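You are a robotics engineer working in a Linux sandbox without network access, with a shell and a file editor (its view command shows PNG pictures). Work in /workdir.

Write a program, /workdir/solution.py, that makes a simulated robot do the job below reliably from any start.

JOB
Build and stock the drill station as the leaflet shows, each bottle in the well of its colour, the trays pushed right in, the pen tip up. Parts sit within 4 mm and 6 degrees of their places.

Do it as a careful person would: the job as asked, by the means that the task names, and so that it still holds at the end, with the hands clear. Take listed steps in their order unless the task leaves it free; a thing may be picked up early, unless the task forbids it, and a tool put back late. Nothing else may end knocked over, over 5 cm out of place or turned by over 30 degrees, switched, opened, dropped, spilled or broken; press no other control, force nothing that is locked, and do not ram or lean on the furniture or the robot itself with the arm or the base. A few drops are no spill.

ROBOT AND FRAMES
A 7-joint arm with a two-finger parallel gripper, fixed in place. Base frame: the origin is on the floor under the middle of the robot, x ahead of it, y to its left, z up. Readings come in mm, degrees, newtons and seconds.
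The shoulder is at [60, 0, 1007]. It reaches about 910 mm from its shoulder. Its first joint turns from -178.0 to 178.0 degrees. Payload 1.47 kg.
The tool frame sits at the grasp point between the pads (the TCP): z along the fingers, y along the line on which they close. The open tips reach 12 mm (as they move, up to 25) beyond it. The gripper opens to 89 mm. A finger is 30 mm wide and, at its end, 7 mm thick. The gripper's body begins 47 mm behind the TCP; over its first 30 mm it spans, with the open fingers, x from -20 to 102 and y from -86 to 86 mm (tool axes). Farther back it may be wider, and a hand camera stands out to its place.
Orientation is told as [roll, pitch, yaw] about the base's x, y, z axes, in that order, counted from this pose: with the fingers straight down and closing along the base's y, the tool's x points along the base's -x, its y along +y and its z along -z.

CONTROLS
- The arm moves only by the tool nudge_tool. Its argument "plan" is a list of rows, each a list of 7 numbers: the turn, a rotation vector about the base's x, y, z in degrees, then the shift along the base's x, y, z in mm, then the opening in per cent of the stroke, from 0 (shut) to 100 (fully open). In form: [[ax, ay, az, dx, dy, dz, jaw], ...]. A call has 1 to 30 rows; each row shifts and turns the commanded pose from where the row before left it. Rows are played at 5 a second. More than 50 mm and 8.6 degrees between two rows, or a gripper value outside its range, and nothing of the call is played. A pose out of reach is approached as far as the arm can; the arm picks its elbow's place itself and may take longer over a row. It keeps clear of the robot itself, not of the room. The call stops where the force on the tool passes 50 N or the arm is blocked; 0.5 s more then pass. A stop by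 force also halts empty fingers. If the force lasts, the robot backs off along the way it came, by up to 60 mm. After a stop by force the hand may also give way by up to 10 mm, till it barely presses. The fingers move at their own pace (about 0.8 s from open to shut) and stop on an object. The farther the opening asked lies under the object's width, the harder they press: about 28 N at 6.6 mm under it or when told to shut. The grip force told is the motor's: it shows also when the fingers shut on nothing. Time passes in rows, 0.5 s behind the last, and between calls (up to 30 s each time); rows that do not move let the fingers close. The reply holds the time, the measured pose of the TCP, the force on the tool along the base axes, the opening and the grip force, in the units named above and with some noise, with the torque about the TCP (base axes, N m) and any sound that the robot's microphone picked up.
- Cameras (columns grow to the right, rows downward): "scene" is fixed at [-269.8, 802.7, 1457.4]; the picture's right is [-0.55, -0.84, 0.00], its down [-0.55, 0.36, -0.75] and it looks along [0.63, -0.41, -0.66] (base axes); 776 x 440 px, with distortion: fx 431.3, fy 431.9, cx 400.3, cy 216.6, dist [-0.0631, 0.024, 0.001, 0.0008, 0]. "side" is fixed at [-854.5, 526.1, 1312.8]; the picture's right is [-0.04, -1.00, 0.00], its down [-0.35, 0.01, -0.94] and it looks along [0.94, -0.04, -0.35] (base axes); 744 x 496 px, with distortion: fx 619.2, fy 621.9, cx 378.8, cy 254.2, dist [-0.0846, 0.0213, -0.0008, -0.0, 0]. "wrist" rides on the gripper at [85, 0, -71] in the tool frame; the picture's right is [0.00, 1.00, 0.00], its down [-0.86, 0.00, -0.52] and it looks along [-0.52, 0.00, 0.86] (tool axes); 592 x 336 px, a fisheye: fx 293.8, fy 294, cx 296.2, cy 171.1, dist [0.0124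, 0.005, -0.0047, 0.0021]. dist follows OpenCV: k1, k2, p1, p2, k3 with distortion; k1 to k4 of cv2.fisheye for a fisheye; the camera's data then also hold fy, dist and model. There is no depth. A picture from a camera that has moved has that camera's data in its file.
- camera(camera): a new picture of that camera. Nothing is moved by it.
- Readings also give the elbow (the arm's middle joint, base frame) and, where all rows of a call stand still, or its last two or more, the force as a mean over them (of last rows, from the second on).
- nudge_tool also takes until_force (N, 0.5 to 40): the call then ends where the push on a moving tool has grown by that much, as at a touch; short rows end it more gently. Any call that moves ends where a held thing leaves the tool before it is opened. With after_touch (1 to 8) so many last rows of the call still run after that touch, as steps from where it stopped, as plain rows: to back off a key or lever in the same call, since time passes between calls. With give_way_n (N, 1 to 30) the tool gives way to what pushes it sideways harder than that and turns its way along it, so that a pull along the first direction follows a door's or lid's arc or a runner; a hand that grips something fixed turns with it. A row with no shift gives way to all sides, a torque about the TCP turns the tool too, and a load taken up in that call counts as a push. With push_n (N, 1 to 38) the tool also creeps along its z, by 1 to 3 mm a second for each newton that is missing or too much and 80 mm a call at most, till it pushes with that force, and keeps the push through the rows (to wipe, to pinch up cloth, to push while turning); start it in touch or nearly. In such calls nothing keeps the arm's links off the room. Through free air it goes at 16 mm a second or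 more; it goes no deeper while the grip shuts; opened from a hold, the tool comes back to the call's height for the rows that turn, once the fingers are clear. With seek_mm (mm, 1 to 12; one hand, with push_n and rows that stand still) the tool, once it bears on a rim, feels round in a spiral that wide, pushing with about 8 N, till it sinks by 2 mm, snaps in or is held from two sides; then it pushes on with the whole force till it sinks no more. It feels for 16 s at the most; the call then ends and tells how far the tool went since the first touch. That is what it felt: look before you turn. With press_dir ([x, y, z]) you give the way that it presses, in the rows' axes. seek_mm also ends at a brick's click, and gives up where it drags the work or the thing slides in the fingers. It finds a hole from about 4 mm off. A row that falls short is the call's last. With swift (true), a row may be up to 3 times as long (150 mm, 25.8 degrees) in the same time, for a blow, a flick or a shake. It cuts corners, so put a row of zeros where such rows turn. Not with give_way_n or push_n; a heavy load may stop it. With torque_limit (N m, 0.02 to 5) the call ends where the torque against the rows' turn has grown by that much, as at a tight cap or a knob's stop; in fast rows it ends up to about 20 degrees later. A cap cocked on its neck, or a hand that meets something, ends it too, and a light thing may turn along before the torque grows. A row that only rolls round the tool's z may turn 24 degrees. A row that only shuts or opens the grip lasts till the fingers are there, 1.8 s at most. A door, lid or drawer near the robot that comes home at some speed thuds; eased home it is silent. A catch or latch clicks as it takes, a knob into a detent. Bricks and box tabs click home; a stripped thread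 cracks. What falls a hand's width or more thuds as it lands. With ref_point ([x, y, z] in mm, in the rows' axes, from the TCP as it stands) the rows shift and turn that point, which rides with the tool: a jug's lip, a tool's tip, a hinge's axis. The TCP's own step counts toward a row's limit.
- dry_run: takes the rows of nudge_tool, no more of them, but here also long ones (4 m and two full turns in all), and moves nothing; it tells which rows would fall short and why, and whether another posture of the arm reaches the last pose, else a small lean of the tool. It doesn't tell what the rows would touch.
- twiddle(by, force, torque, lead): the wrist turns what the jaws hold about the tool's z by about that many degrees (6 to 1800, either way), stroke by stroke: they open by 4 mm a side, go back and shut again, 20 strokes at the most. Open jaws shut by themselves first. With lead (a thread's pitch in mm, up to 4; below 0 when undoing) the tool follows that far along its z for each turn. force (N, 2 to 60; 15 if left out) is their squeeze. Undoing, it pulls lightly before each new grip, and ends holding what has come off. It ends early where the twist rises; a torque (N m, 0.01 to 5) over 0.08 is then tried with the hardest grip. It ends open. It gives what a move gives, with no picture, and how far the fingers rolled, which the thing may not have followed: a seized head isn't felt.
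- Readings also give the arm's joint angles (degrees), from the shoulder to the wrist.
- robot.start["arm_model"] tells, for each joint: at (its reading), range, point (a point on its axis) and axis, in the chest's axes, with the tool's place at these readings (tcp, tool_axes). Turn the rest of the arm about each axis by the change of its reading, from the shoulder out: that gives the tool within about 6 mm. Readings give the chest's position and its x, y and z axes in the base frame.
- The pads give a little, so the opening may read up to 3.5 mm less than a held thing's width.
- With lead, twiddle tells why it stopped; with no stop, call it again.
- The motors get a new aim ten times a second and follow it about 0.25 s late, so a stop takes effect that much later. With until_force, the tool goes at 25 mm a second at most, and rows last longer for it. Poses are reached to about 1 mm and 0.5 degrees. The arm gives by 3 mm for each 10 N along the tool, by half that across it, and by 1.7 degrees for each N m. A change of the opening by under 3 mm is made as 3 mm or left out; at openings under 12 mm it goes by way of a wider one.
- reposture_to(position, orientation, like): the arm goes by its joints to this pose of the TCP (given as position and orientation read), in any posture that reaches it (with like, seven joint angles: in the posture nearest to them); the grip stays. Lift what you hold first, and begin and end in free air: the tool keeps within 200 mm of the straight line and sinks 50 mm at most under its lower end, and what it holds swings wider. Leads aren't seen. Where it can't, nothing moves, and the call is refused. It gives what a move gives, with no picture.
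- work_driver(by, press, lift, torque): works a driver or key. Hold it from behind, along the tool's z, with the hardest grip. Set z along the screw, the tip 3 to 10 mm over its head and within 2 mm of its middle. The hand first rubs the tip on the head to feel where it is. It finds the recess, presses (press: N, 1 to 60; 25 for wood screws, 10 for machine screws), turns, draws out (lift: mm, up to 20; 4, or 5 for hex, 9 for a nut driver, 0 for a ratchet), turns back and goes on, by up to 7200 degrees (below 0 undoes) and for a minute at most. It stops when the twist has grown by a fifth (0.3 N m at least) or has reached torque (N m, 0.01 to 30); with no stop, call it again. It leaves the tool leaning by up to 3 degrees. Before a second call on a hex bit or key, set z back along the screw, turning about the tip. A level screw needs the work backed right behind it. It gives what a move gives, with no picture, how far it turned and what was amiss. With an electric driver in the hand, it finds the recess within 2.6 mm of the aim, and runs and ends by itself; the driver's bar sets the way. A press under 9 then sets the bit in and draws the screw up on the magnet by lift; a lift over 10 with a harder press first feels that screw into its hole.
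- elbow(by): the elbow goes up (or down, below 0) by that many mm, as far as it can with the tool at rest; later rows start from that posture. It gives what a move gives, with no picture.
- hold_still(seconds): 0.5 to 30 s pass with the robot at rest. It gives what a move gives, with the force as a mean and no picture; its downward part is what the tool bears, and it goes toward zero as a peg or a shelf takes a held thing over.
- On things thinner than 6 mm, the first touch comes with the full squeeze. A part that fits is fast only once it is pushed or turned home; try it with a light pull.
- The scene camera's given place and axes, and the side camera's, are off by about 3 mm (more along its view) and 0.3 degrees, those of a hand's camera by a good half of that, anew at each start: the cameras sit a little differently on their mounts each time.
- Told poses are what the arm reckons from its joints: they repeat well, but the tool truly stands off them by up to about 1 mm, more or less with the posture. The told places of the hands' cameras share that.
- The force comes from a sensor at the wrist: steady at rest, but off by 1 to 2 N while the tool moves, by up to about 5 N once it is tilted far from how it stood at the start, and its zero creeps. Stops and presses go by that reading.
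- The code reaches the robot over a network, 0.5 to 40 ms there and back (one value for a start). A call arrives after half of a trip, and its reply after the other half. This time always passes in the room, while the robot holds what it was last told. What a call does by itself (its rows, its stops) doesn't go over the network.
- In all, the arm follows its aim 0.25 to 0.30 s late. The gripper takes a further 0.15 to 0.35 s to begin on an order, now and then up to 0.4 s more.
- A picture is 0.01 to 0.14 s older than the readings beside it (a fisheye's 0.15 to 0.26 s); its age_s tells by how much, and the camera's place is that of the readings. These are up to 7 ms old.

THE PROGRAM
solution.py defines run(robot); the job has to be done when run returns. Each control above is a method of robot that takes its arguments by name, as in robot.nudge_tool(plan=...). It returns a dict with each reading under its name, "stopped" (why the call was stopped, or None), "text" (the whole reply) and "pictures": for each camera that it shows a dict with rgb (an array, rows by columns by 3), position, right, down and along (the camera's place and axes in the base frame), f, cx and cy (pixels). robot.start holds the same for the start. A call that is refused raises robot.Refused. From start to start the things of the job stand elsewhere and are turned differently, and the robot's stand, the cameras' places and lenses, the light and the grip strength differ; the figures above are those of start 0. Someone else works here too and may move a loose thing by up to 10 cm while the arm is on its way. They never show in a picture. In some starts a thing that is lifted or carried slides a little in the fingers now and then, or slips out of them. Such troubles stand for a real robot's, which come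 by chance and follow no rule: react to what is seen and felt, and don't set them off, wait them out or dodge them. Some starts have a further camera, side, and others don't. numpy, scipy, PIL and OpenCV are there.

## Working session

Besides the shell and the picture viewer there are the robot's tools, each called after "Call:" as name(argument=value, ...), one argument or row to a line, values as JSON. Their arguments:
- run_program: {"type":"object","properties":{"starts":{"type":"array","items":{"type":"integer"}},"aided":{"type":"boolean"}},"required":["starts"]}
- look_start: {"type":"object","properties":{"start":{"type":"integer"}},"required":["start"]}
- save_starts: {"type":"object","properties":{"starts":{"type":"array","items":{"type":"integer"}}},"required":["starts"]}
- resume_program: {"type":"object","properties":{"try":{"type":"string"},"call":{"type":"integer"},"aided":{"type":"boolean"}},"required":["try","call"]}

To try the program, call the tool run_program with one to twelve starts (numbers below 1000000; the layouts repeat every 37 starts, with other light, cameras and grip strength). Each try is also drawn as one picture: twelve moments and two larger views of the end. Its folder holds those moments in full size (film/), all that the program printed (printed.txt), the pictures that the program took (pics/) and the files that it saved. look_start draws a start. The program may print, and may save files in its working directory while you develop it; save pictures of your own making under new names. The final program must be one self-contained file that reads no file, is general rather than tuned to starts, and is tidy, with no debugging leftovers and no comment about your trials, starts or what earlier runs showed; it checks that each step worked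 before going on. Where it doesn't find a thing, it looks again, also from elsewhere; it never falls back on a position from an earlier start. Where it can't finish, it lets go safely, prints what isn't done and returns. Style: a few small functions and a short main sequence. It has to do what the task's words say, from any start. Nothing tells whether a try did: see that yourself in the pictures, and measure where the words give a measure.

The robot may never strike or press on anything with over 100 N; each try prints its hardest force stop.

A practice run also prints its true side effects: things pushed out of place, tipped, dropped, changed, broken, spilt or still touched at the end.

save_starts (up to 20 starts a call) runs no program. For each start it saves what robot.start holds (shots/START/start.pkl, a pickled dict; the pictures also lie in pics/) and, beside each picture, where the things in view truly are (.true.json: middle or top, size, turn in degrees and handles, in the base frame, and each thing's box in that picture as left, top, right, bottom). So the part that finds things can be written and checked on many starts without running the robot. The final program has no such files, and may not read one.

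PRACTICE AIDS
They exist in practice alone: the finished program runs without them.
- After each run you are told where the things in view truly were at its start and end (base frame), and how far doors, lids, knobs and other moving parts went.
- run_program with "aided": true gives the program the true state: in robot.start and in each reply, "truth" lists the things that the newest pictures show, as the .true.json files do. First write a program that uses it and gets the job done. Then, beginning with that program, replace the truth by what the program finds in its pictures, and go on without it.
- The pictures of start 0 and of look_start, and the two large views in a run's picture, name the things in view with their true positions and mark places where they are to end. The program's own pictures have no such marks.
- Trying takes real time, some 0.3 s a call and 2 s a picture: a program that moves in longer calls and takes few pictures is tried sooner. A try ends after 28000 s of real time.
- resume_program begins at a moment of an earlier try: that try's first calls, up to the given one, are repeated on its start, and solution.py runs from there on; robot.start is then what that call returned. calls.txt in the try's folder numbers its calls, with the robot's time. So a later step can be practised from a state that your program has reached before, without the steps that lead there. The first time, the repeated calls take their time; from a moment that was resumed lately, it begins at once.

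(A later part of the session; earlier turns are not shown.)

```bash
cd /workdir && wc -l src/*.py && cat src/a_geo.py src/b_parts.py
```

```text
  158 src/a_geo.py
  194 src/b_parts.py
  319 src/c_see.py
  184 src/d_arm.py
  281 src/e_bench.py
  204 src/f_plan.py
  352 src/g_job.py
  121 src/z_debug.py
 1813 total
"""Builds and stocks the drill station.

Lengths are in mm, angles in degrees, forces in newtons; a pose is a 4x4 matrix.
Every part is a handful of convex solids. The same model serves to find the part
in the pictures, to measure how it sits in the fingers and to keep the hand clear of it.
"""
from dataclasses import dataclass, field
from functools import cached_property, lru_cache
from itertools import chain, islice, product
from operator import itemgetter

import cv2
import numpy as np
from numpy.linalg import inv, norm
from scipy.spatial import ConvexHull
from scipy.spatial.transform import Rotation


class Setback(Exception):
    """A step did not work out."""


class Barred(Setback):
    """The arm cannot go that way."""


class Fumbled(Setback):
    """The fingers did not get round a part."""


# ---------------------------------------------------------------- geometry

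def shift(x=0.0, y=0.0, z=0.0):
    pose = np.eye(4)
    pose[:3, 3] = x, y, z
    return pose


def turn(x=0.0, y=0.0, z=0.0):
    """The pose for a rotation vector."""
    pose = np.eye(4)
    pose[:3, :3] = cv2.Rodrigues(np.radians([x, y, z], dtype=float))[0]
    return pose


def twist(step):
    return shift(*step[:3]) @ turn(*step[3:])


def carry(pose, points):
    return points @ pose[:3, :3].T + pose[:3, 3]


def unit(vectors):
    return vectors / (norm(vectors, axis=-1, keepdims=True) + 1e-12)


def difference(start, end):
    """The shift and the rotation vector that lead from one pose to another."""
    rotation = Rotation.from_matrix(end[:3, :3] @ start[:3, :3].T)
    return end[:3, 3] - start[:3, 3], rotation.as_rotvec(degrees=True)


def angle(a, b):
    return np.degrees(np.arccos(np.clip(unit(a) @ unit(b), -1, 1)))


class Solid:
    """A convex piece of a thing, with points strung along its edges."""

    def __init__(self, corners, colour=None, plain=1.0, window=None):
        corners = np.array(corners, float)
        hull = ConvexHull(corners)
        self.colour, self.corners = colour, corners
        self.plain = plain      # how plainly its edges show; clear plastic hardly does
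        self.window = window    # for a piece at the bottom of a hollow: the opening through which it is seen
        self.centre = (corners.min(0) + corners.max(0)) / 2
        self.radius = norm(corners - self.centre, axis=1).max()
        self.planes = np.unique(hull.equations.round(5), axis=0)
        rows = []
        for face, corner in np.ndindex(hull.neighbors.shape):
            other = hull.neighbors[face, corner]
            planes = hull.equations[[face, other]]
            a, b = corners[np.delete(hull.simplices[face], corner)]
            if other > face and planes[0, :3] @ planes[1, :3] < 0.9999 and norm(b - a) > 0.5:
                count = 1 if norm(b - a) < 5.9 else min(int(3 + norm(b - a) / 4), 40)
                for share in (np.arange(count) + 0.5) / count:
                    rows.append(np.r_[a + share * (b - a), unit(b - a), planes.ravel()])
        self.points, self.tangents, *self.faces = np.split(np.array(rows), [3, 6, 10], axis=1)
        self.probes = np.vstack([self.points, corners, corners.mean(0)])

    def showing(self, eye, up):
        """Which edge points the eye sees plainly: the rim of the lit top, and the outline."""
        facing = np.array([face @ np.r_[eye, 1] > 0 for face in self.faces])
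        rising = np.array([face[:, :3] @ up for face in self.faces])
        rim = (facing & (rising > 0.8) & (rising[::-1] < 0.6)).any(0)
        rays = self.points - eye
        wall = np.ptp(self.corners @ up) * abs(unit(np.cross(rays, self.tangents)) @ up) / norm(rays, axis=1)
        return rim | (facing[0] != facing[1]) & ((rising.min(0) > -0.8) | (wall > 0.02))

    def gap(self, points):
        """How near the nearest of the points comes; below zero inside."""
        return (points @ self.planes[:, :3].T + self.planes[:, 3]).max(1).min()

    def crossing(self, eye, points):
        """Where the rays enter the solid (1 is at the point); inf where they miss."""
        rate = (points - eye) @ self.planes[:, :3].T + 1e-9
        at = -(self.planes @ np.r_[eye, 1] + 0.3) / rate
        enter = np.where(rate < 0, at, 0).max(1)
        return np.where(enter < np.where(rate > 0, at, np.inf).min(1), enter, np.inf)


def prism(outline, zs, colour=None):
    return Solid([(x, y, z) for x, y in outline for z in zs], colour)


def box(xs, ys, zs, colour=None):
    return prism(product(xs, ys), zs, colour)


def circle(radius, x=0.0, y=0.0, count=None):
    count = count or (24 if radius > 8 else 12)
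    turns = np.arange(count) * 2 * np.pi / count
    return np.c_[x + radius * np.cos(turns), y + radius * np.sin(turns)]


def turned(profile, colour=None, plain=1.0):
    """A round solid from pairs of radius and height."""
    return Solid([(x, y, z) for radius, z in profile for x, y in circle(radius)], colour, plain)


def span(width, middle=0.0):
    return middle - width / 2, middle + width / 2


def film(z):
    """The heights of a marking that lies on a face at z."""
    return z - 0.01, z


def clearance(these, those):
    """The least gap between two lists of (solid, pose): 30 at the most, and only roughly under -3."""
    if not these or not those:
        return 30.0
    centres = [np.array([carry(pose, solid.centre) for solid, pose in group]) for group in (these, those)]
    radii = [np.array([solid.radius for solid, _ in group]) for group in (these, those)]
    apart = norm(centres[0][:, None] - centres[1], axis=2) - radii[0][:, None] - radii[1]
    least = 30.0
    for i, j in zip(*np.unravel_index(np.argsort(apart, axis=None), apart.shape)):
        if apart[i, j] >= least or least < -3:
            break
        (a, pose_a), (b, pose_b) = these[i], those[j]
        a_in_b = inv(pose_b) @ pose_a
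        if b.gap(carry(a_in_b, a.centre)[None]) - a.radius < least:
            least = min(least, b.gap(carry(a_in_b, a.probes)), a.gap(carry(inv(a_in_b), b.probes)))
    return least


# ---------------------------------------------------------------- the kit
# The station's frame lies in the middle of the base's top face: x runs along
# the base, y from the open front of the tower to its back.

BASE_HEIGHT, MAT, WELL_DEPTH, TAB = 22.0, 6.0, 16.0, 13.0
WELLS = {"red": (-121, 2), "orange": (-76, 2), "yellow": (76, 2), "green": (121, 2),
         "teal": (-121, -43), "blue": (-76, -43), "purple": (76, -43), "pink": (121, -43)}
TOWER_Y, SIDE_X, BACK_Y, TOWER_HEIGHT = -8.0, 33.0, 45.0, 93.5
RAIL_TOPS = {"blue": 10.0, "pink": 31.0, "yellow": 52.0, "teal": 73.0}
PEN_HOLE = (98, 44)
HANDLE_END = np.array([0, -119.5, 4.5])     # in a tray's frame
DOWN = np.diag([-1.0, 1.0, -1.0, 1.0])      # the tool's pose at zero orientation


@dataclass(eq=False)
class Grip:
    tool: np.ndarray    # the tool's pose in the part's frame
    width: float
    cost: float = 0.0


@dataclass(eq=False)
class Part:
    name: str
    solids: list                                # its main body comes first
    rests: list                                 # the ways it can stand or lie, the right way up first
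    marks: list = field(default_factory=list)   # holes and rims: seen, but no obstacle
    period: int = 360                           # it looks the same after this turn about its z; 0 if round
    grips: list = field(default_factory=list)
    slots: tuple = ()                           # where along the rack it may stand
    pose: np.ndarray = None                     # None while it is not known
    last_seen: np.ndarray = None                # the point near which it was lost
    berth: np.ndarray = None                    # its pose in the rack
    mirages: list = field(default_factory=list)     # points where a close look did not bear it out
    snags: list = field(default_factory=list)       # directions in which it stuck when it was drawn along

    def lose(self, near=None):
        self.pose, self.last_seen = None, carry(self.pose, self.middle) if near is None else near
        return self

    @property
    def corners(self):
        return np.vstack([piece.corners for piece in self.solids + self.marks])

    @property
    def middle(self):
        return (self.corners.min(0) + self.corners.max(0)) / 2

    def end_for_end(self, pose):
        centre = carry(pose, self.solids[0].centre if self.period else self.middle)
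        return shift(*centre) @ turn(z=180) @ shift(*-centre) @ pose

    def resting(self, pose, height=0.0):
        """The part turned as in this pose, its middle over the origin and its lowest point at the height."""
        return shift(*-carry(pose, self.middle)[:2], height - carry(pose, self.corners)[:, 2].min()) @ pose

    def tumbles(self):
        """The ways it can lie after a fall: on other things, or leaning on them."""
        leaning = [self.resting(turn(y=tilt) @ turn(z=spin), height)
                   for tilt in range(22, 170, 22) for height in (3, 22)
                   for spin in np.arange(0, self.period or 1, 28 / sine(tilt))]
        return [self.resting(rest, height) for rest in self.rests for height in (12, 24, 40, 56)] + leaning

    def jolts(self):
        """The ways it can stand after falling back on the rack."""
        tilts = np.vstack([(0, 0), circle(11, count=4), circle(24, count=4)])
        return [self.berth @ shift(z=z) @ turn(*tilt) for z in (6, 14) for tilt in tilts if self.berth is not None]

    def placed(self, pose=None):
        return [(solid, self.pose if pose is None else pose) for solid in self.solids]


def tip_reach(opening):
    """How far the finger tips stand beyond the TCP."""
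    return np.sqrt(55 ** 2 - (opening / 2 - 9.035) ** 2) - 30.04


def pinches(frame, width, tilt, depth=0.0, aside=0.0, cost=0.0):
    """Grips that close along the frame's y, tilted about it, with the camera on either side.

    The tips reach depth beyond the frame's origin and stand aside along their own edge.
    """
    fingers = frame @ turn(y=tilt) @ shift(aside, 0, tip_reach(width) - depth)
    return [Grip(fingers @ turn(z=spin) @ DOWN, width, cost) for spin in (0, 180)]


def all_round(z, width, tilt, **how):
    return [grip for spin in range(0, 360 if tilt else 180, 15)
            for grip in pinches(shift(z=z) @ turn(z=spin), width, tilt, **how)]


def sine(degrees):
    return abs(np.sin(np.radians(degrees)))


def base_part():
    marks = [prism(circle(19.1, *at), film(0), colour) for colour, at in WELLS.items()]
    marks += [prism(circle(14.3, *at), film(0)) for at in WELLS.values()]
    marks += [box(span(8.3, x), span(70.5, TOWER_Y), film(0)) for x in (-SIDE_X, SIDE_X)]
    marks += [box(span(40.5), span(6.35, BACK_Y), film(0)), prism(circle(4.6, *PEN_HOLE), film(0))]
    return Part("base", [box(span(286), span(130), (-BASE_HEIGHT, 0))], [shift(z=BASE_HEIGHT)], marks)


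def rack_part():
    return Part("rack", [box(span(230), span(90), (MAT - BASE_HEIGHT, 0), "wood")], [shift(z=BASE_HEIGHT)], period=180)


def leaflet_part():
    sheet = Solid(carry(turn(x=-29), box(span(420), (0, 2), (0, 297)).corners), "white")
    stand = Solid(np.vstack([sheet.corners, sheet.corners * (1, 1, 0)]) + (0, 1, 0), plain=0)
    return Part("leaflet", [sheet, stand], [shift(z=8)])


def bottle_part(colour):
    solids = [turned([(11.8, 1), (11.8, 35.5)], colour, plain=0.25), turned([(14.3, 39.3), (14.3, 50.4)], colour)]
    glass = turned([(13.3, 0), (13.3, 39.3)], plain=0.15)
    grips = [grip for tilt, z, depth in ((0, 36, 0), (15, 36, 0), (30, 36, 0), (45, 36, 0), (55, 37, 3), (70, 38, 6),
                                         (90, 40, 6), (110, 46, 5), (130, 50, 1))
             for grip in all_round(z, 28.6, tilt, depth=depth)]
    grips += [grip for spin in range(0, 360, 15) for aside in (-6, 0, 6)
              for grip in pinches(shift(z=25.4) @ turn(z=spin) @ turn(x=90), 50.7, 0, 2, aside, cost=3)]
    rests = [shift(z=MAT - 1), shift(z=14) @ turn(y=90), shift(z=53) @ turn(y=180)]
    return Part(colour + " bottle", solids, rests, [glass], 0, grips)


def side_part(name):
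    solids = [box(span(8), span(96), (0, TOWER_HEIGHT), "wood"),
              box(span(8), span(49.6), (TOWER_HEIGHT, TOWER_HEIGHT + 8), "wood"),
              box(span(8), span(70), (-TAB, 0), "wood")]
    solids += [box((4, 10), span(96), (top - 2.5, top), "dark") for top in RAIL_TOPS.values()]
    grips = [grip for tilt in range(-40, 41, 10)
             for grip in pinches(shift(z=78 + 15 * sine(tilt)) @ turn(z=90), 8, tilt)]
    grips += [grip for end, z, tilt in product((-1, 1), (20, 41, 62), range(40, 141, 25))
              for grip in pinches(shift(3, 36 * end, z) @ turn(z=90), 14, end * tilt, cost=12)]
    grips += [grip for end, (tilt, z) in product((-1, 1), ((15, 96.5), (35, 99.3), (45, 101.2), (55, 104)))
              for grip in pinches(shift(-2.5 * end, 0, z), 49.6, end * tilt, aside=15 * end, cost=12)]
    grips += [grip for end in (-1, 1) for grip in pinches(shift(0, 0, -16.5), 70, 90 * end, 2.5, cost=14)]
    rests = [shift(z=BASE_HEIGHT), shift(z=6) @ turn(y=-90), shift(z=12) @ turn(y=90)]
    return Part(name, solids, rests, grips=grips, slots=(30, 90))


def back_part():
    solids = [box(span(56), span(6), (0, 92), "wood"), box(span(40), span(6), (-TAB, 0), "wood")]
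    grips = [grip for tilt in range(-40, 41, 10) for grip in pinches(shift(z=77 + 10 * sine(tilt)), 6, tilt)]
    grips += [grip for end, z, tilt in product((-1, 1), (20, 60), range(60, 151, 30))
              for grip in pinches(shift(16 * end, 0, z), 6, end * tilt, cost=12)]
    grips += [grip for end, z, (tilt, aside) in product((-1, 1), (45, 75), ((35, 15), (45, 15), (55, 15), (90, 0)))
              for grip in pinches(shift(0, -1.7 * end, z) @ turn(z=90), 56, end * tilt, aside=aside * end, cost=12)]
    return Part("back", solids, [shift(z=BASE_HEIGHT), shift(z=5) @ turn(x=90)], period=180, grips=grips, slots=(40,))


def roof_part():
    solids = [box(span(94), span(100), (0, 8), "wood"), turned([(22, 8), (22, 20)])]
    marks = [box(span(9.4, x), span(51.6), film(8)) for x in (-SIDE_X, SIDE_X)] + [prism(circle(17.4), film(20))]
    grips = all_round(10.5, 44, 0) + all_round(13, 44, 20, aside=-7, cost=1)
    return Part("roof", solids, [shift(z=MAT)], marks, 180, grips)


def tray_part(colour):
    """Its frame lies under the middle of its far end."""
    outer, inner = ([(side * x, y) for x, y in half for side in (-1, 1)] for half in (
        [(28, -96), (28, -4.7), (23.3, 0)], [(25, -93), (25, -6), (22, -3)]))
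    solids = [prism(outer, (0, 11), colour), box(span(13.8), (HANDLE_END[1], -96), (0, 10.7), colour)]
    grips = [grip for tilt, y in ((0, -128), (15, -127), (15, -130), (25, -121), (32, -118), (40, -117))
             for grip in pinches(shift(0, y, 1.5) @ turn(z=-90), 13.8, tilt, aside=-15)]
    grips += [grip for tilt in (-15, -30) for grip in pinches(shift(0, -99, 1.5) @ turn(z=-90), 13.8, tilt, aside=15)]
    grips += [grip for tilt in (-25, 0, 25)
              for grip in pinches(shift(0, -52, 7) @ turn(z=90), 56, tilt, aside=-tilt / 4, cost=1)]
    grips += [grip for end, (z, tilt, aside) in product((-1, 1), ((1.5, 45, -15), (9.5, 135, 15), (9.5, 165, 15)))
              for grip in pinches(shift(0, -55, z) @ turn(z=90), 56, end * tilt, aside=end * aside, cost=5)]
    rests = [shift(z=MAT - 1), turn(x=-90)]         # one that fell on its back is turned over by way of its far end
    floor = Solid(prism(inner, film(1.8)).corners, window=prism(inner, (9.5, 11.3)))
    return Part(colour + " tray", solids, rests, [prism(inner, film(11)), floor], grips=grips)


def pen_part():
    solids = [turned([(5.1, 37), (6.6, 40.3), (6.6, 66.5), (5.1, 73)], "dark"),
              turned([(4.6, -10.5), (4.6, 37)], "orange"),
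              turned([(5.1, 73), (1.4, 90.5)], "orange"), turned([(0.9, 90.5), (0.9, 98)])]
    grips = [grip for tilt in (0, 15, 30, 45) for grip in all_round(46, 13.4, tilt)]
    grips += [grip for tilt, aside in ((35, 9.5), (45, 8.6), (55, 7.2))
              for grip in all_round(48, 13.4, tilt, aside=aside, cost=4)]
    grips += [grip for z, width in ((5, 9.2), (22, 9.2), (53, 13.4))
              for grip in all_round(z, width, 90, depth=3.5, cost=4)]
    return Part("pen", solids, [shift(z=BASE_HEIGHT), shift(z=8) @ turn(y=90)], period=0, grips=grips, slots=(100,))


def pot_part():
    grips = all_round(15, 32.4, 0) + all_round(17, 32.4, 20, aside=-8, cost=1)
    grips += [grip for tilt in (0, 20, 45, 90, 135) for grip in all_round(12, 32.4, tilt, cost=1)]
    return Part("wax pot", [turned([(16.2, 0), (16.2, 23.7)])], [shift(z=MAT - 1), shift(z=19) @ turn(y=90)],
                [prism(circle(11.9), film(23.7), "wax")], 0, grips)
```

```bash
cd /workdir && cat src/e_bench.py src/f_plan.py
```

```text
# ---------------------------------------------------------------- the bench: what is where

SURE, SEEN, CONFIRMED = 0.62, 0.42, 0.24    # the agreement that ends a search; counts as found; as still there
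TABLE_DROP = 267.0                      # about how far the table lies under the shoulder
TABLE = box(span(2400), span(2400), (-200, 0))
WALLS = [box(span(200, end * 700), span(1600), (0, 800)) for end in (-1, 1)]     # the table may end at a wall
COLUMN = turned([(60, -600), (60, 60)])
UP = np.array([0.0, 0.0, 1.0])
# where on the table to look (from the base's middle), from how far, and the hand's spin and lean
SURVEY_LOOKS = (((-330, -30, 390, 0, 15), (-400, -40, 330, 70, 10), (340, -10, 400, 0, 15), (390, -40, 340, -70, 10),
                 (290, 50, 330, 0, 25)),
                ((-300, 60, 420, 40, 25), (-330, -130, 380, -30, 10), (330, -130, 380, 30, 10),
                 (330, 80, 400, -40, 25)))
# the same from where a part was lost, with the half width of the area to search
SEARCH_LOOKS = ((150, ((0, 0, 300, 80, 0), (0, 0, 320, 0, 35), (0, 0, 300, -80, 0))),
                (250, ((0, 100, 380, 0, 35), (0, -100, 380, 0, 0))),
                (420, ((-230, 0, 400, 0, 20), (230, 0, 400, 0, 20), (-230, 0, 350, 60, 5), (230, 0, 350, -60, 5))))


class Bench:
    """The arm, and what it knows of the things on the table."""

    def __init__(self, robot):
        self.arm, self.base, self.rack = Arm(robot), base_part(), rack_part()
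        self.things, self.mount, self.balance = [self.base], np.eye(4), np.ones(3)
        self.held = self.hold = None    # the part in the fingers and its pose in the tool frame
        self.fitted = []                # the parts that are in their seats
        self.doubtful = []              # those of them that no picture has shown to be right in
        self.shunned = []               # the room that the wrist was bound for when the arm met something

    @property
    def table(self):
        return self.base.pose @ shift(z=-BASE_HEIGHT)

    @property
    def headroom(self):
        """How high loose things stand over the table; any of them may have been moved."""
        loose = [thing for thing in self.things if thing.grips and not thing.slots and thing not in self.fitted]
        return MAT + 2 + max((np.ptp(thing.corners[:, 2]) for thing in loose), default=50)

    def scene(self, *without):
        return [piece for thing in self.things if thing.pose is not None and thing not in without + (self.held,)
                for piece in thing.placed()]

    def obstacles(self, *without, headroom=0.0):
        square = self.table
        if self.rack.pose is not None:  # it stands squarer on the table than the base does
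            square[:3, :3] = self.rack.pose[:3, :3]
        room = [(TABLE, self.table @ shift(z=headroom)), (COLUMN, shift(*self.arm.shoulder))]
        return self.scene(*without) + room + [(wall, square) for wall in WALLS] + self.shunned

    def load(self, tool):
        return self.held.placed(tool @ self.hold) if self.held else []

    def snap(self):
        self.arm.rest()                 # the picture lags behind the arm
        picture = self.arm.robot.camera(camera="wrist")["pictures"]["wrist"]
        view = View(picture, hand_at(self.arm.tool, self.arm.opening)[:6])
        view.correct(self.mount, self.balance)
        return view

    def room(self, joints, obstacles):
        """How far the hand, the wrist and the load keep from the obstacles in this posture."""
        tool = self.arm.forward(joints)[0]
        return clearance(hand_at(tool, self.arm.opening) + self.arm.links(joints) + self.load(tool), obstacles)

    def strides(self, start, end):
        """The postures on the way between two. A load goes in short steps, so that it is not flung if it slips."""
        offset, rotation = difference(self.arm.forward(start)[0], self.arm.forward(end)[0])
        laden = max(norm(offset) / 40, norm(rotation) / 25) if self.held else 0
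        return list(np.linspace(start, end, 2 + int(max(abs(end - start)[[0, 4, 5]].max() / 75, laden)))[1:])

    def route(self, end):
        """Postures that lead to the end clear of everything, the arm raised no more than need be."""
        start, obstacles = self.arm.joints, self.obstacles(headroom=self.headroom)
        margin = min(15, self.room(start, obstacles) - 3, self.room(end, obstacles) - 3)

        def free(a, b):
            count = int(abs(b - a) @ [0.5, 0.5, 0.3, 0.4, 0.2, 0.2, 0.1]) + 3
            return all(self.room(joints, obstacles) > margin for joints in np.linspace(a, b, count)[1:])

        for detour in self.arm.detours(start, end):
            legs = list(zip([start] + detour, detour + [end]))
            if all(free(*leg) for leg in legs):
                return [joints for leg in legs for joints in self.strides(*leg)]
        raise Barred("no free way")

    def swing(self, joints, tool=None):
        stopped = self.arm.swing(joints, tool)
        self.check_load(stopped)
        if stopped:
            self.shunned += self.arm.links(joints)[:1]
        self.check(stopped)

    def travel(self, tool, joints):
        """Goes to a posture; where the way is barred, straight up first and straight down at the end."""
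        arm = self.arm
        for lift in (0, 80, 160):
            high = shift(z=lift) @ tool
            end = arm.solve(high, joints) if lift else None
            try:
                for via in self.route(joints if end is None else end)[:-1]:
                    self.swing(via)
                if end is None:
                    return self.swing(joints, tool)
                self.swing(end, high)
                return self.check(arm.glide(tool))
            except Barred:
                self.check(arm.advance(80 * UP * (arm.tool[2, 3] < arm.shoulder[2] + 100)))
        self.shunned = []
        raise Setback("the arm finds no way")

    def check_load(self, stopped=None):
        if self.held and stopped:
            self.arm.grip(0)            # fingers that have lost their load take a moment to shut
        if self.held and self.arm.opening < 2.5:
            raise Setback(f"the {self.held.name} slipped out of the fingers")

    def check(self, stopped):
        """Raises if the load is gone or a move in free air was stopped."""
        self.check_load(stopped)
        if stopped:
            raise Setback(f"a move was stopped: {stopped}")

    def look(self, point, distance, spin=0, lean=20):
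        """Views of a point: one, or none if it is out of reach. Spin 0 has the base's length across the picture."""
        arm = self.arm
        bearing, heading = arm.bearing(point), np.degrees(np.arctan2(*self.base.pose[1::-1, 1]))
        for tilt in sorted(range(0, 56, 5), key=lambda tilt: abs(tilt - lean)):
            tool = turn(z=bearing) @ turn(y=-tilt) @ turn(z=heading - bearing + spin + 180) @ DOWN
            tool[:3, 3] = point - tool[:3, :3] @ (CAMERA + distance * GAZE)
            joints = arm.solve(tool, arm.postures(tool)[0])
            if joints is not None and clearance(hand_at(tool, STROKE) + arm.links(joints),
                                                self.obstacles(headroom=self.headroom)) > 20:
                self.travel(tool, joints)
                if not self.held and arm.jaw < STROKE:
                    arm.grip(STROKE)
                return [self.snap()]
        return []

    def vacant(self, part, pose, *hollow):
        """Tells whether the other things leave the part room at this pose. It may reach into the base's hollows."""
        sunk = any(solid.gap(carry(inv(at) @ pose, part.middle)[None]) < 0 for solid, at in self.scene(part)[:1])
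        return not sunk and clearance(part.placed(pose), self.scene(part, self.base, *hollow)) > -2.5

    def credit(self, part, pose, views):
        """The most that a lost part's agreement counts for: it has to show twice, and to be possible."""
        local, middle = inv(self.base.pose) @ pose, carry(pose, part.middle)
        socketed = local[2, 2] > 0.97 and any(norm(local[:2, 3] - mark.centre[:2]) < 8 for mark in self.base.marks)
        if not socketed and clearance(part.placed(pose), self.base.placed()) < -4:
            return 0.0
        if sum(norm(middle - mirage) < 15 for mirage in part.mirages) > 1:
            return 0.0
        return sorted(agreement(part, pose, [view], self.scene(part)) for view in views)[-2:][0] + 0.2

    def likeliest(self, part, guesses, views, spread, *hollow):
        """The best fit from guesses that are off by up to spread, and how well it agrees."""
        scene, reaches = self.scene(part), (5, 3, 2, 1.5) if spread[0] < 25 else (10, 6, 4, 2)
        found = [settle(part, guess, views, scene, spread, 0.04, reaches) for guess in guesses]
        found += [settle(part, part.end_for_end(pose), views, scene, spread, 0.04, reaches)
                  for pose, _ in sorted(found, key=score_of)[-2:]]
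        found = [(pose, score if part.last_seen is None else min(score, self.credit(part, pose, views)))
                 for pose, score in found if score > SEEN and self.vacant(part, pose, *hollow)]
        return max(found + [(None, 0)], key=score_of)

    def guesses(self, part, rests, views, area, size, cell, count):
        for rest in rests:
            poses = candidates(part, rest, views, area, size, cell)
            yield from islice((pose for pose in poses if self.vacant(part, pose)), count)

    def grounded(self, part, pose, views):
        """The pose refitted at the height of the table or a mat, if it is about there."""
        height = carry(inv(self.table) @ pose, part.corners)[:, 2].min()
        above = min(height, height - MAT, key=abs)
        if above > 4:
            return pose
        return fit(part, shift(z=-above) @ pose, views, self.scene(part), (8, 8, 0.01, 0.01, 0.01, 5))[0]

    def search(self, part, views, area, size, cell=2.0):
        """Finds a part in the rack or within an area of the table; its pose is None if it is not seen there."""
        slots = [] if self.rack.pose is None else [self.rack.pose @ shift(end * slot) @ turn(z=spin)
                                                   for slot in part.slots for end in (-1, 1) for spin in (0, 180)]
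        slots = [slot for slot in slots if self.vacant(part, slot, self.rack)]
        pose, score = self.likeliest(part, slots, views, (10, 10, 0.5), self.rack)
        if score > SEEN:
            part.berth = part.pose = pose
            return True
        guesses = self.guesses(part, part.rests, views, area, size, cell, int(2 * cell))
        pose, score = self.likeliest(part, guesses, views, [5 * cell] * 3)
        if score < SURE and part.last_seen is not None and len(views) > 1:
            rough = chain(self.guesses(part, part.tumbles(), views, area, size, 3.0, 1), part.jolts() * 2)
            guesses = [grope(part, guess, views, self.scene(part)) for guess in rough]
            askew, better = self.likeliest(part, guesses, views, (5, 5, 5), self.rack)
            if better > max(score, SEEN) + 0.08:
                pose, score = askew, better
        part.pose = None if score < SEEN else self.grounded(part, pose, views) if cell < 4 else pose
        return part.pose is not None


def measure_base(bench):
    """Measures the base and the hand camera from close by; returns the views, or none if the base is not there."""
    base = bench.base
    views = [view for how in ((330, 0, 20), (270, 90, 0), (270, -90, 0), (260, 0, 0))
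             for view in bench.look(base.pose[:3, 3], *how)]
    if len(views) < 2:
        return []
    base.pose, _ = fit(base, base.pose, views[:1], [], (30, 30, 10, 0.01, 0.01, 10), reaches=(12, 8, 5))
    base.pose, mount = calibrate(base, views)
    for view in views:
        view.correct(mount, np.ones(3))
    if agreement(base, base.pose, views, []) < 0.6:
        return []
    bench.mount, bench.balance = mount, colour_cast(base, views)
    for view in views:
        view.correct(bench.mount, bench.balance)
    return views


def find_base(bench, views):
    """Finds the base in these views or, failing that, by looking round; returns close views of it."""
    base, foot = bench.base, shift(*bench.arm.shoulder) @ shift(z=-TABLE_DROP)
    for bearing in (30, -10, 70, 30):
        if bench.search(base, views, foot @ shift(400), (450, 800), cell=4.0):
            close = measure_base(bench)
            if close:
                return close
        base.pose = foot @ turn(z=bearing) @ shift(450, 0, BASE_HEIGHT) @ turn(z=-90)
        views = [view for view in views if view.hand] + bench.look(base.pose[:3, 3], 450)
    raise Setback("the base was not found")


def survey(bench, parts):
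    """Finds the base, the leaflet behind it, and the rack and the parts on both sides of it."""
    first = [View(picture) for picture in bench.arm.robot.start["pictures"].values()]
    views, leaflet = find_base(bench, first), leaflet_part()
    fixed = [view for view in first if view.lens["model"] != "fisheye"]
    for view in fixed:
        view.correct(np.eye(4), colour_cast(bench.base, [view]))
    things = sorted([bench.rack] + parts, key=lambda thing: -thing.solids[0].radius)
    bench.things += [leaflet] + things
    bench.search(leaflet, fixed + views, bench.table @ shift(0, 280), (450, 200), cell=6.0)
    for looks in SURVEY_LOOKS:
        views += [view for x, y, *how in looks for view in bench.look(carry(bench.table, np.array([x, y, 0])), *how)]
        missing = [thing for thing in things if thing.pose is None]
        if all([bench.search(thing, views, bench.table @ shift(0, -40), (620, 240)) for thing in missing]):
            return


def track_base(bench, views, lost=False):
    """Brings the base's pose, and that of all that stands in it, up to date; tells whether it was seen."""
    base, before = bench.base, bench.base.pose
    scene, guesses = bench.scene(base) + bench.load(bench.arm.tool), around(before, 6)
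    if lost:
        scene, guesses = [], candidates(base, base.rests[0], views, bench.table, (130, 130), 3)[:6]
    pose, score = best_fit(base, guesses, views, scene, (4, 4, 0.3, 0.01, 0.01, 2), 0.6)
    if score > SEEN:
        for thing in bench.fitted + [base]:
            thing.pose = pose @ inv(before) @ thing.pose
    return score > SEEN


def look_round(bench, part, near):
    """Searches for a part near a point, and then further off."""
    views, area = [], shift(*near[:2] - bench.table[:2, 3]) @ bench.table
    for size, looks in SEARCH_LOOKS:
        views += [view for x, y, *how in looks for view in bench.look(carry(area, np.array([x, y, 0])), *how)]
        if views and bench.search(part, views, area, (size, min(size, 320))):
            return True
    return False


def find_again(bench, part):
    """Looks for a part whose place is not known; one that turns up far from where it was lost gets a closer look."""
    near = bench.table[:3, 3] if part.last_seen is None else part.last_seen
    if not look_round(bench, part, near):
        print(f"the {part.name} was not found")
        return False
    found = carry(part.pose, part.middle)
    return norm((found - near)[:2]) < 110 or look_round(bench, part.lose(), found)


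# ---------------------------------------------------------------- choosing how to take a part

@dataclass(eq=False)
class Seat:
    """Where a part is to go, in the station's frame."""
    pose: np.ndarray
    depth: float                # how far it slides in
    way_out: tuple = (0, 0, 1)
    ride: float = 0.0           # how high over its seat it slides
    final: bool = True          # False where it is only set down

    def short_by(self, distance):
        """The shift, in the station's frame, of a part that still has so far to go."""
        return distance * np.array(self.way_out, float) + (0, 0, self.ride)


@dataclass(eq=False)
class Passage:
    """The hand's way between free air and a part: straight down from the hover, then along the lane."""
    tool: np.ndarray
    hover: np.ndarray
    postures: list              # (cost, joints at the hover), the easiest first
    opening: float

    @property
    def rise(self):
        return self.hover[2, 3] - self.tool[2, 3]


class Plan:
    """A grip with its two passages; goal is the seat's pose, or one that is alike."""

    def __init__(self, grip, seat, taking, placing, goal):
        self.grip, self.seat, self.taking, self.placing, self.goal = grip, seat, taking, placing, goal
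        self.cost, self.start, self.end = min(
            ((grip.cost + first + second + abs(start - end) @ [1, 1, 1, 1, 2, 1, 0.5] / 120, start, end)
             for (first, start), (second, end) in product(taking.postures, placing.postures)), key=first_of)


def lean(tool):
    return angle(tool[:3, 2], np.array([0, 0, -1]))


def alike(part, pose):
    """All poses in which the part looks as at this one."""
    return [pose @ turn(z=spin) for spin in range(0, 360, part.period or 15)]


class Planner:
    """Finds ways to move one part while all else stays where it is."""

    def __init__(self, bench, part):
        self.arm, self.part, self.station, self.known = bench.arm, part, bench.base.pose, {}
        self.scene, self.obstacles = bench.scene(part), bench.obstacles(part)
        self.roomy = self.scene + [(TABLE, bench.table @ shift(z=bench.headroom))]
        self.berth_free = part.berth is not None and bench.vacant(part, part.berth, bench.rack)

    def passage(self, grip, pose, lane=(0, 0, 0), gaps=(8, 4.5)):
        """The way to the part at a pose with this grip, or None. The fingers stand off by the wider gap if they can."""
        key = (np.round(pose @ grip.tool, 2) + 0).tobytes(), grip.width, gaps
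            self.known[key] = self.sweep(grip, pose, np.array(lane), gaps)

    def sweep(self, grip, pose, lane, gaps):
        arm, part, tool = self.arm, self.part, pose @ grip.tool
        if not arm.within_reach(tool):
            return None
        wide, narrow = (clearance(hand_at(tool, grip.width + 2 * gap), self.obstacles) for gap in gaps)
        gap, least = (gaps[0], wide) if wide > min(narrow, 4) - 0.5 else (gaps[1], narrow)
        steps = [share * lane for share in np.linspace(0, 1, 1 + int(norm(lane) / 20))[1:]]
        steps += [lane + (0, 0, height) for height in range(12, 220, 12)]
        tools, opening = [tool], grip.width + 2 * gap
        for step in steps:
            tools.insert(0, shift(*step) @ tool)
            hand = hand_at(tools[0], opening)
            least = min(least, clearance(hand, self.obstacles))
            if least < 0.8:
                return None
            if step[2] > 40 and min(clearance(hand, self.roomy + part.placed(pose)),
                                    clearance(part.placed(shift(*step) @ pose), self.roomy)) > 22:
                break
        cost, postures = lean(tool) / 10 + max(5 - least, 0) + (gaps[0] - gap) / 2, []
        for guess in arm.postures(tool):
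            track = arm.follow(tools[:-1:2] + [tool], guess)
            if track and min(clearance(arm.links(joints), self.obstacles) for joints in track) > 0:
                postures.append((cost + max(map(arm.strain, track)), track[0]))
        return Passage(tool, tools[0], sorted(postures, key=first_of), opening) if postures else None

    def promising(self, pairs):
        """Of (pose, grip) pairs, those with the hand from above, the easiest first."""
        def effort(pair):
            tool = pair[0] @ pair[1].tool
            return lean(tool) / 10 + abs(self.arm.roll(tool)) / 90 + pair[1].cost

        return sorted((pair for pair in pairs if lean(pair[0] @ pair[1].tool) < 58), key=effort)

    def way_in(self, grip, seat):
        """The best (passage, goal) that brings the part, held with this grip, into the seat, or None."""
        lane = self.station[:3, :3] @ seat.short_by(seat.depth + 8) * (seat.ride > 0)
        found = [(self.passage(grip, self.station @ goal, lane, (5, 3)), goal)
                 for goal, _ in self.promising([(goal, grip) for goal in alike(self.part, seat.pose)])]
        return min(filter(first_of, found), key=lambda entry: entry[0].postures[0][0], default=None)

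    def best(self, pose, seat, enough):
        """The best of the first few plans that move the part from a pose into a seat, or None."""
        plans = (Plan(grip, seat, taking, *placing)
                 for _, grip in self.promising([(pose, grip) for grip in self.part.grips])
                 if (taking := self.passage(grip, pose)) and (placing := self.way_in(grip, seat)))
        return min(islice(plans, enough), key=lambda plan: plan.cost, default=None)

    def spots(self, rest):
        """Free places before the base where the part could be set down, turned as in this pose."""
        rest = shift(z=-BASE_HEIGHT) @ self.part.resting(rest, MAT - 1 if rest[2, 2] > 0.99 else 0)
        yaws = sorted(range(-150, 181, 30), key=abs) if self.part.period or abs(rest[2, 2]) < 0.99 else [0]
        for y, yaw in product((-108, -135), yaws):
            poses = [shift(x, y) @ turn(z=yaw) @ rest for x in (30, 0, 60, -30, 90, -60, 120)]
            rooms = [clearance(self.part.placed(self.station @ pose), self.scene) // 5 for pose in poses]
            if max(rooms) > 0:
                yield Seat(poses[np.argmax(rooms)], 0, final=False)

    def stopovers(self):
        """Where the part would rest no less upright than it did: in the rack, or on the table."""
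        part = self.part
        if self.berth_free:
            yield Seat(inv(self.station) @ part.berth, TAB, final=False)
        for rest in part.rests[bool(part.slots):]:
            if rest[2, 2] > part.pose[2, 2] - 0.6:
                yield from self.spots(rest)

    def anywhere(self):
        return chain(self.stopovers(), self.spots(self.part.pose))

    def move(self, seat):
        """A plan that leads into the seat, to a stopover from which one does, or at least into the open; or None."""
        pose = self.part.pose
        direct = self.best(pose, seat, 6)
        if direct and direct.cost < 22:
            return direct
        choices = [(direct.cost, direct)] if direct else []
        for stopover in self.stopovers():
            onward = self.best(self.station @ stopover.pose, seat, 1)
            first = onward and self.best(pose, stopover, 3)
            if first:
                risk = max(-100 - carry(stopover.pose, self.part.middle)[1], 0) / 10     # near the table's edge
                choices.append(((first.cost + onward.cost) / 2 + 10 + risk, first))
        if choices:
            return min(choices, key=first_of)[1]
        return next(filter(None, (self.best(pose, stopover, 3) for stopover in self.anywhere())), None)

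    def onward(self, hold, seats):
        """A plan that brings the held part, as it now sits in the fingers, into one of the seats or sets it down."""
        arm = self.arm
        grip, here = Grip(inv(hold), arm.opening), Passage(arm.tool, arm.tool, [(0, arm.joints)], arm.opening)
        for seat in chain(seats, self.anywhere()):
            if placing := self.way_in(grip, seat):
                return Plan(grip, seat, here, *placing)
        raise Setback(f"the {self.part.name} cannot be put down as it is held")

    def rakes(self, way):
        """Poses of the shut hand for drawing the part this way, behind it or on its top: tool, bite, longest stroke."""
        part, corners = self.part, carry(self.part.pose, self.part.corners)
        top = corners[corners[:, 2] > corners[:, 2].max() - 1.5].mean(0)
        foot = np.r_[carry(part.pose, part.middle / 4)[:2], corners[:, 2].min() + 2]    # near one end, so that it turns
        holds = [(foot, -way, -1.5, 120)]
        # a round thing rolls out from under the tips, so its stroke is short
        holds += [(top - trail * way, UP, 1.2, 40 if part.period else 2 * trail) for trail in (4, 10)]
        for (point, out, bite, longest), tilt, spin in product(holds, (0, 45), range(0, 360, 90)):
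            tool = turn(z=self.arm.bearing(top)) @ turn(y=-tilt) @ turn(z=spin) @ DOWN
            tips = carry(tool, np.vstack([finger.corners for finger in hand_solids(0)[:2]]))
            tips = tips[tips[:, 2] < tips[:, 2].min() + 0.5]
            tool = shift(*point - tips[tips @ way < (tips @ way).min() + 3].mean(0)) @ tool
            while clearance(hand_at(tool, 0), part.placed()) < 2:
                tool = shift(*out) @ tool
            yield tool, bite, longest

    def raking(self):
        """The passage, bite and stroke by which the shut fingers best draw the part into the open and within reach."""
        part, choices = self.part, []
        if part.pose is part.berth:
            raise Setback(f"the fingers cannot get at the {part.name}")

        def room(offset):
            return clearance(part.placed(shift(*offset) @ part.pose), self.scene)

        def merit(offset):
            distance = norm((carry(part.pose, part.middle) + offset - self.arm.shoulder)[:2])
            return min(room(offset), 15) - 0.2 * max(abs(distance - 450) - 100, 0)

        for way in (turn(z=heading)[:3, 0] for heading in range(0, 360, 30)):
            if merit(20 * way) > merit(0 * way) - 1:
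                for tool, bite, longest in self.rakes(way):
                    passage = self.passage(Grip(inv(part.pose) @ tool, 0), part.pose, gaps=(0, 0))
                    for stroke in np.linspace(0, longest * way, 7)[1:] if passage else ():
                        hand = hand_at(shift(*stroke) @ tool, 0)
                        if min(room(stroke), clearance(hand, self.scene)) < min(room(0 * way) - 1, 3):
                            break
                        cost = bite + passage.postures[0][0] / 10 + sum(15 for at in part.snags if at @ way > 0.75)
                        choices.append((merit(stroke) - cost, passage, bite, stroke))
        if not choices:
            raise Setback(f"the fingers cannot get at the {part.name}")
        return max(choices, key=first_of)[1:]
```

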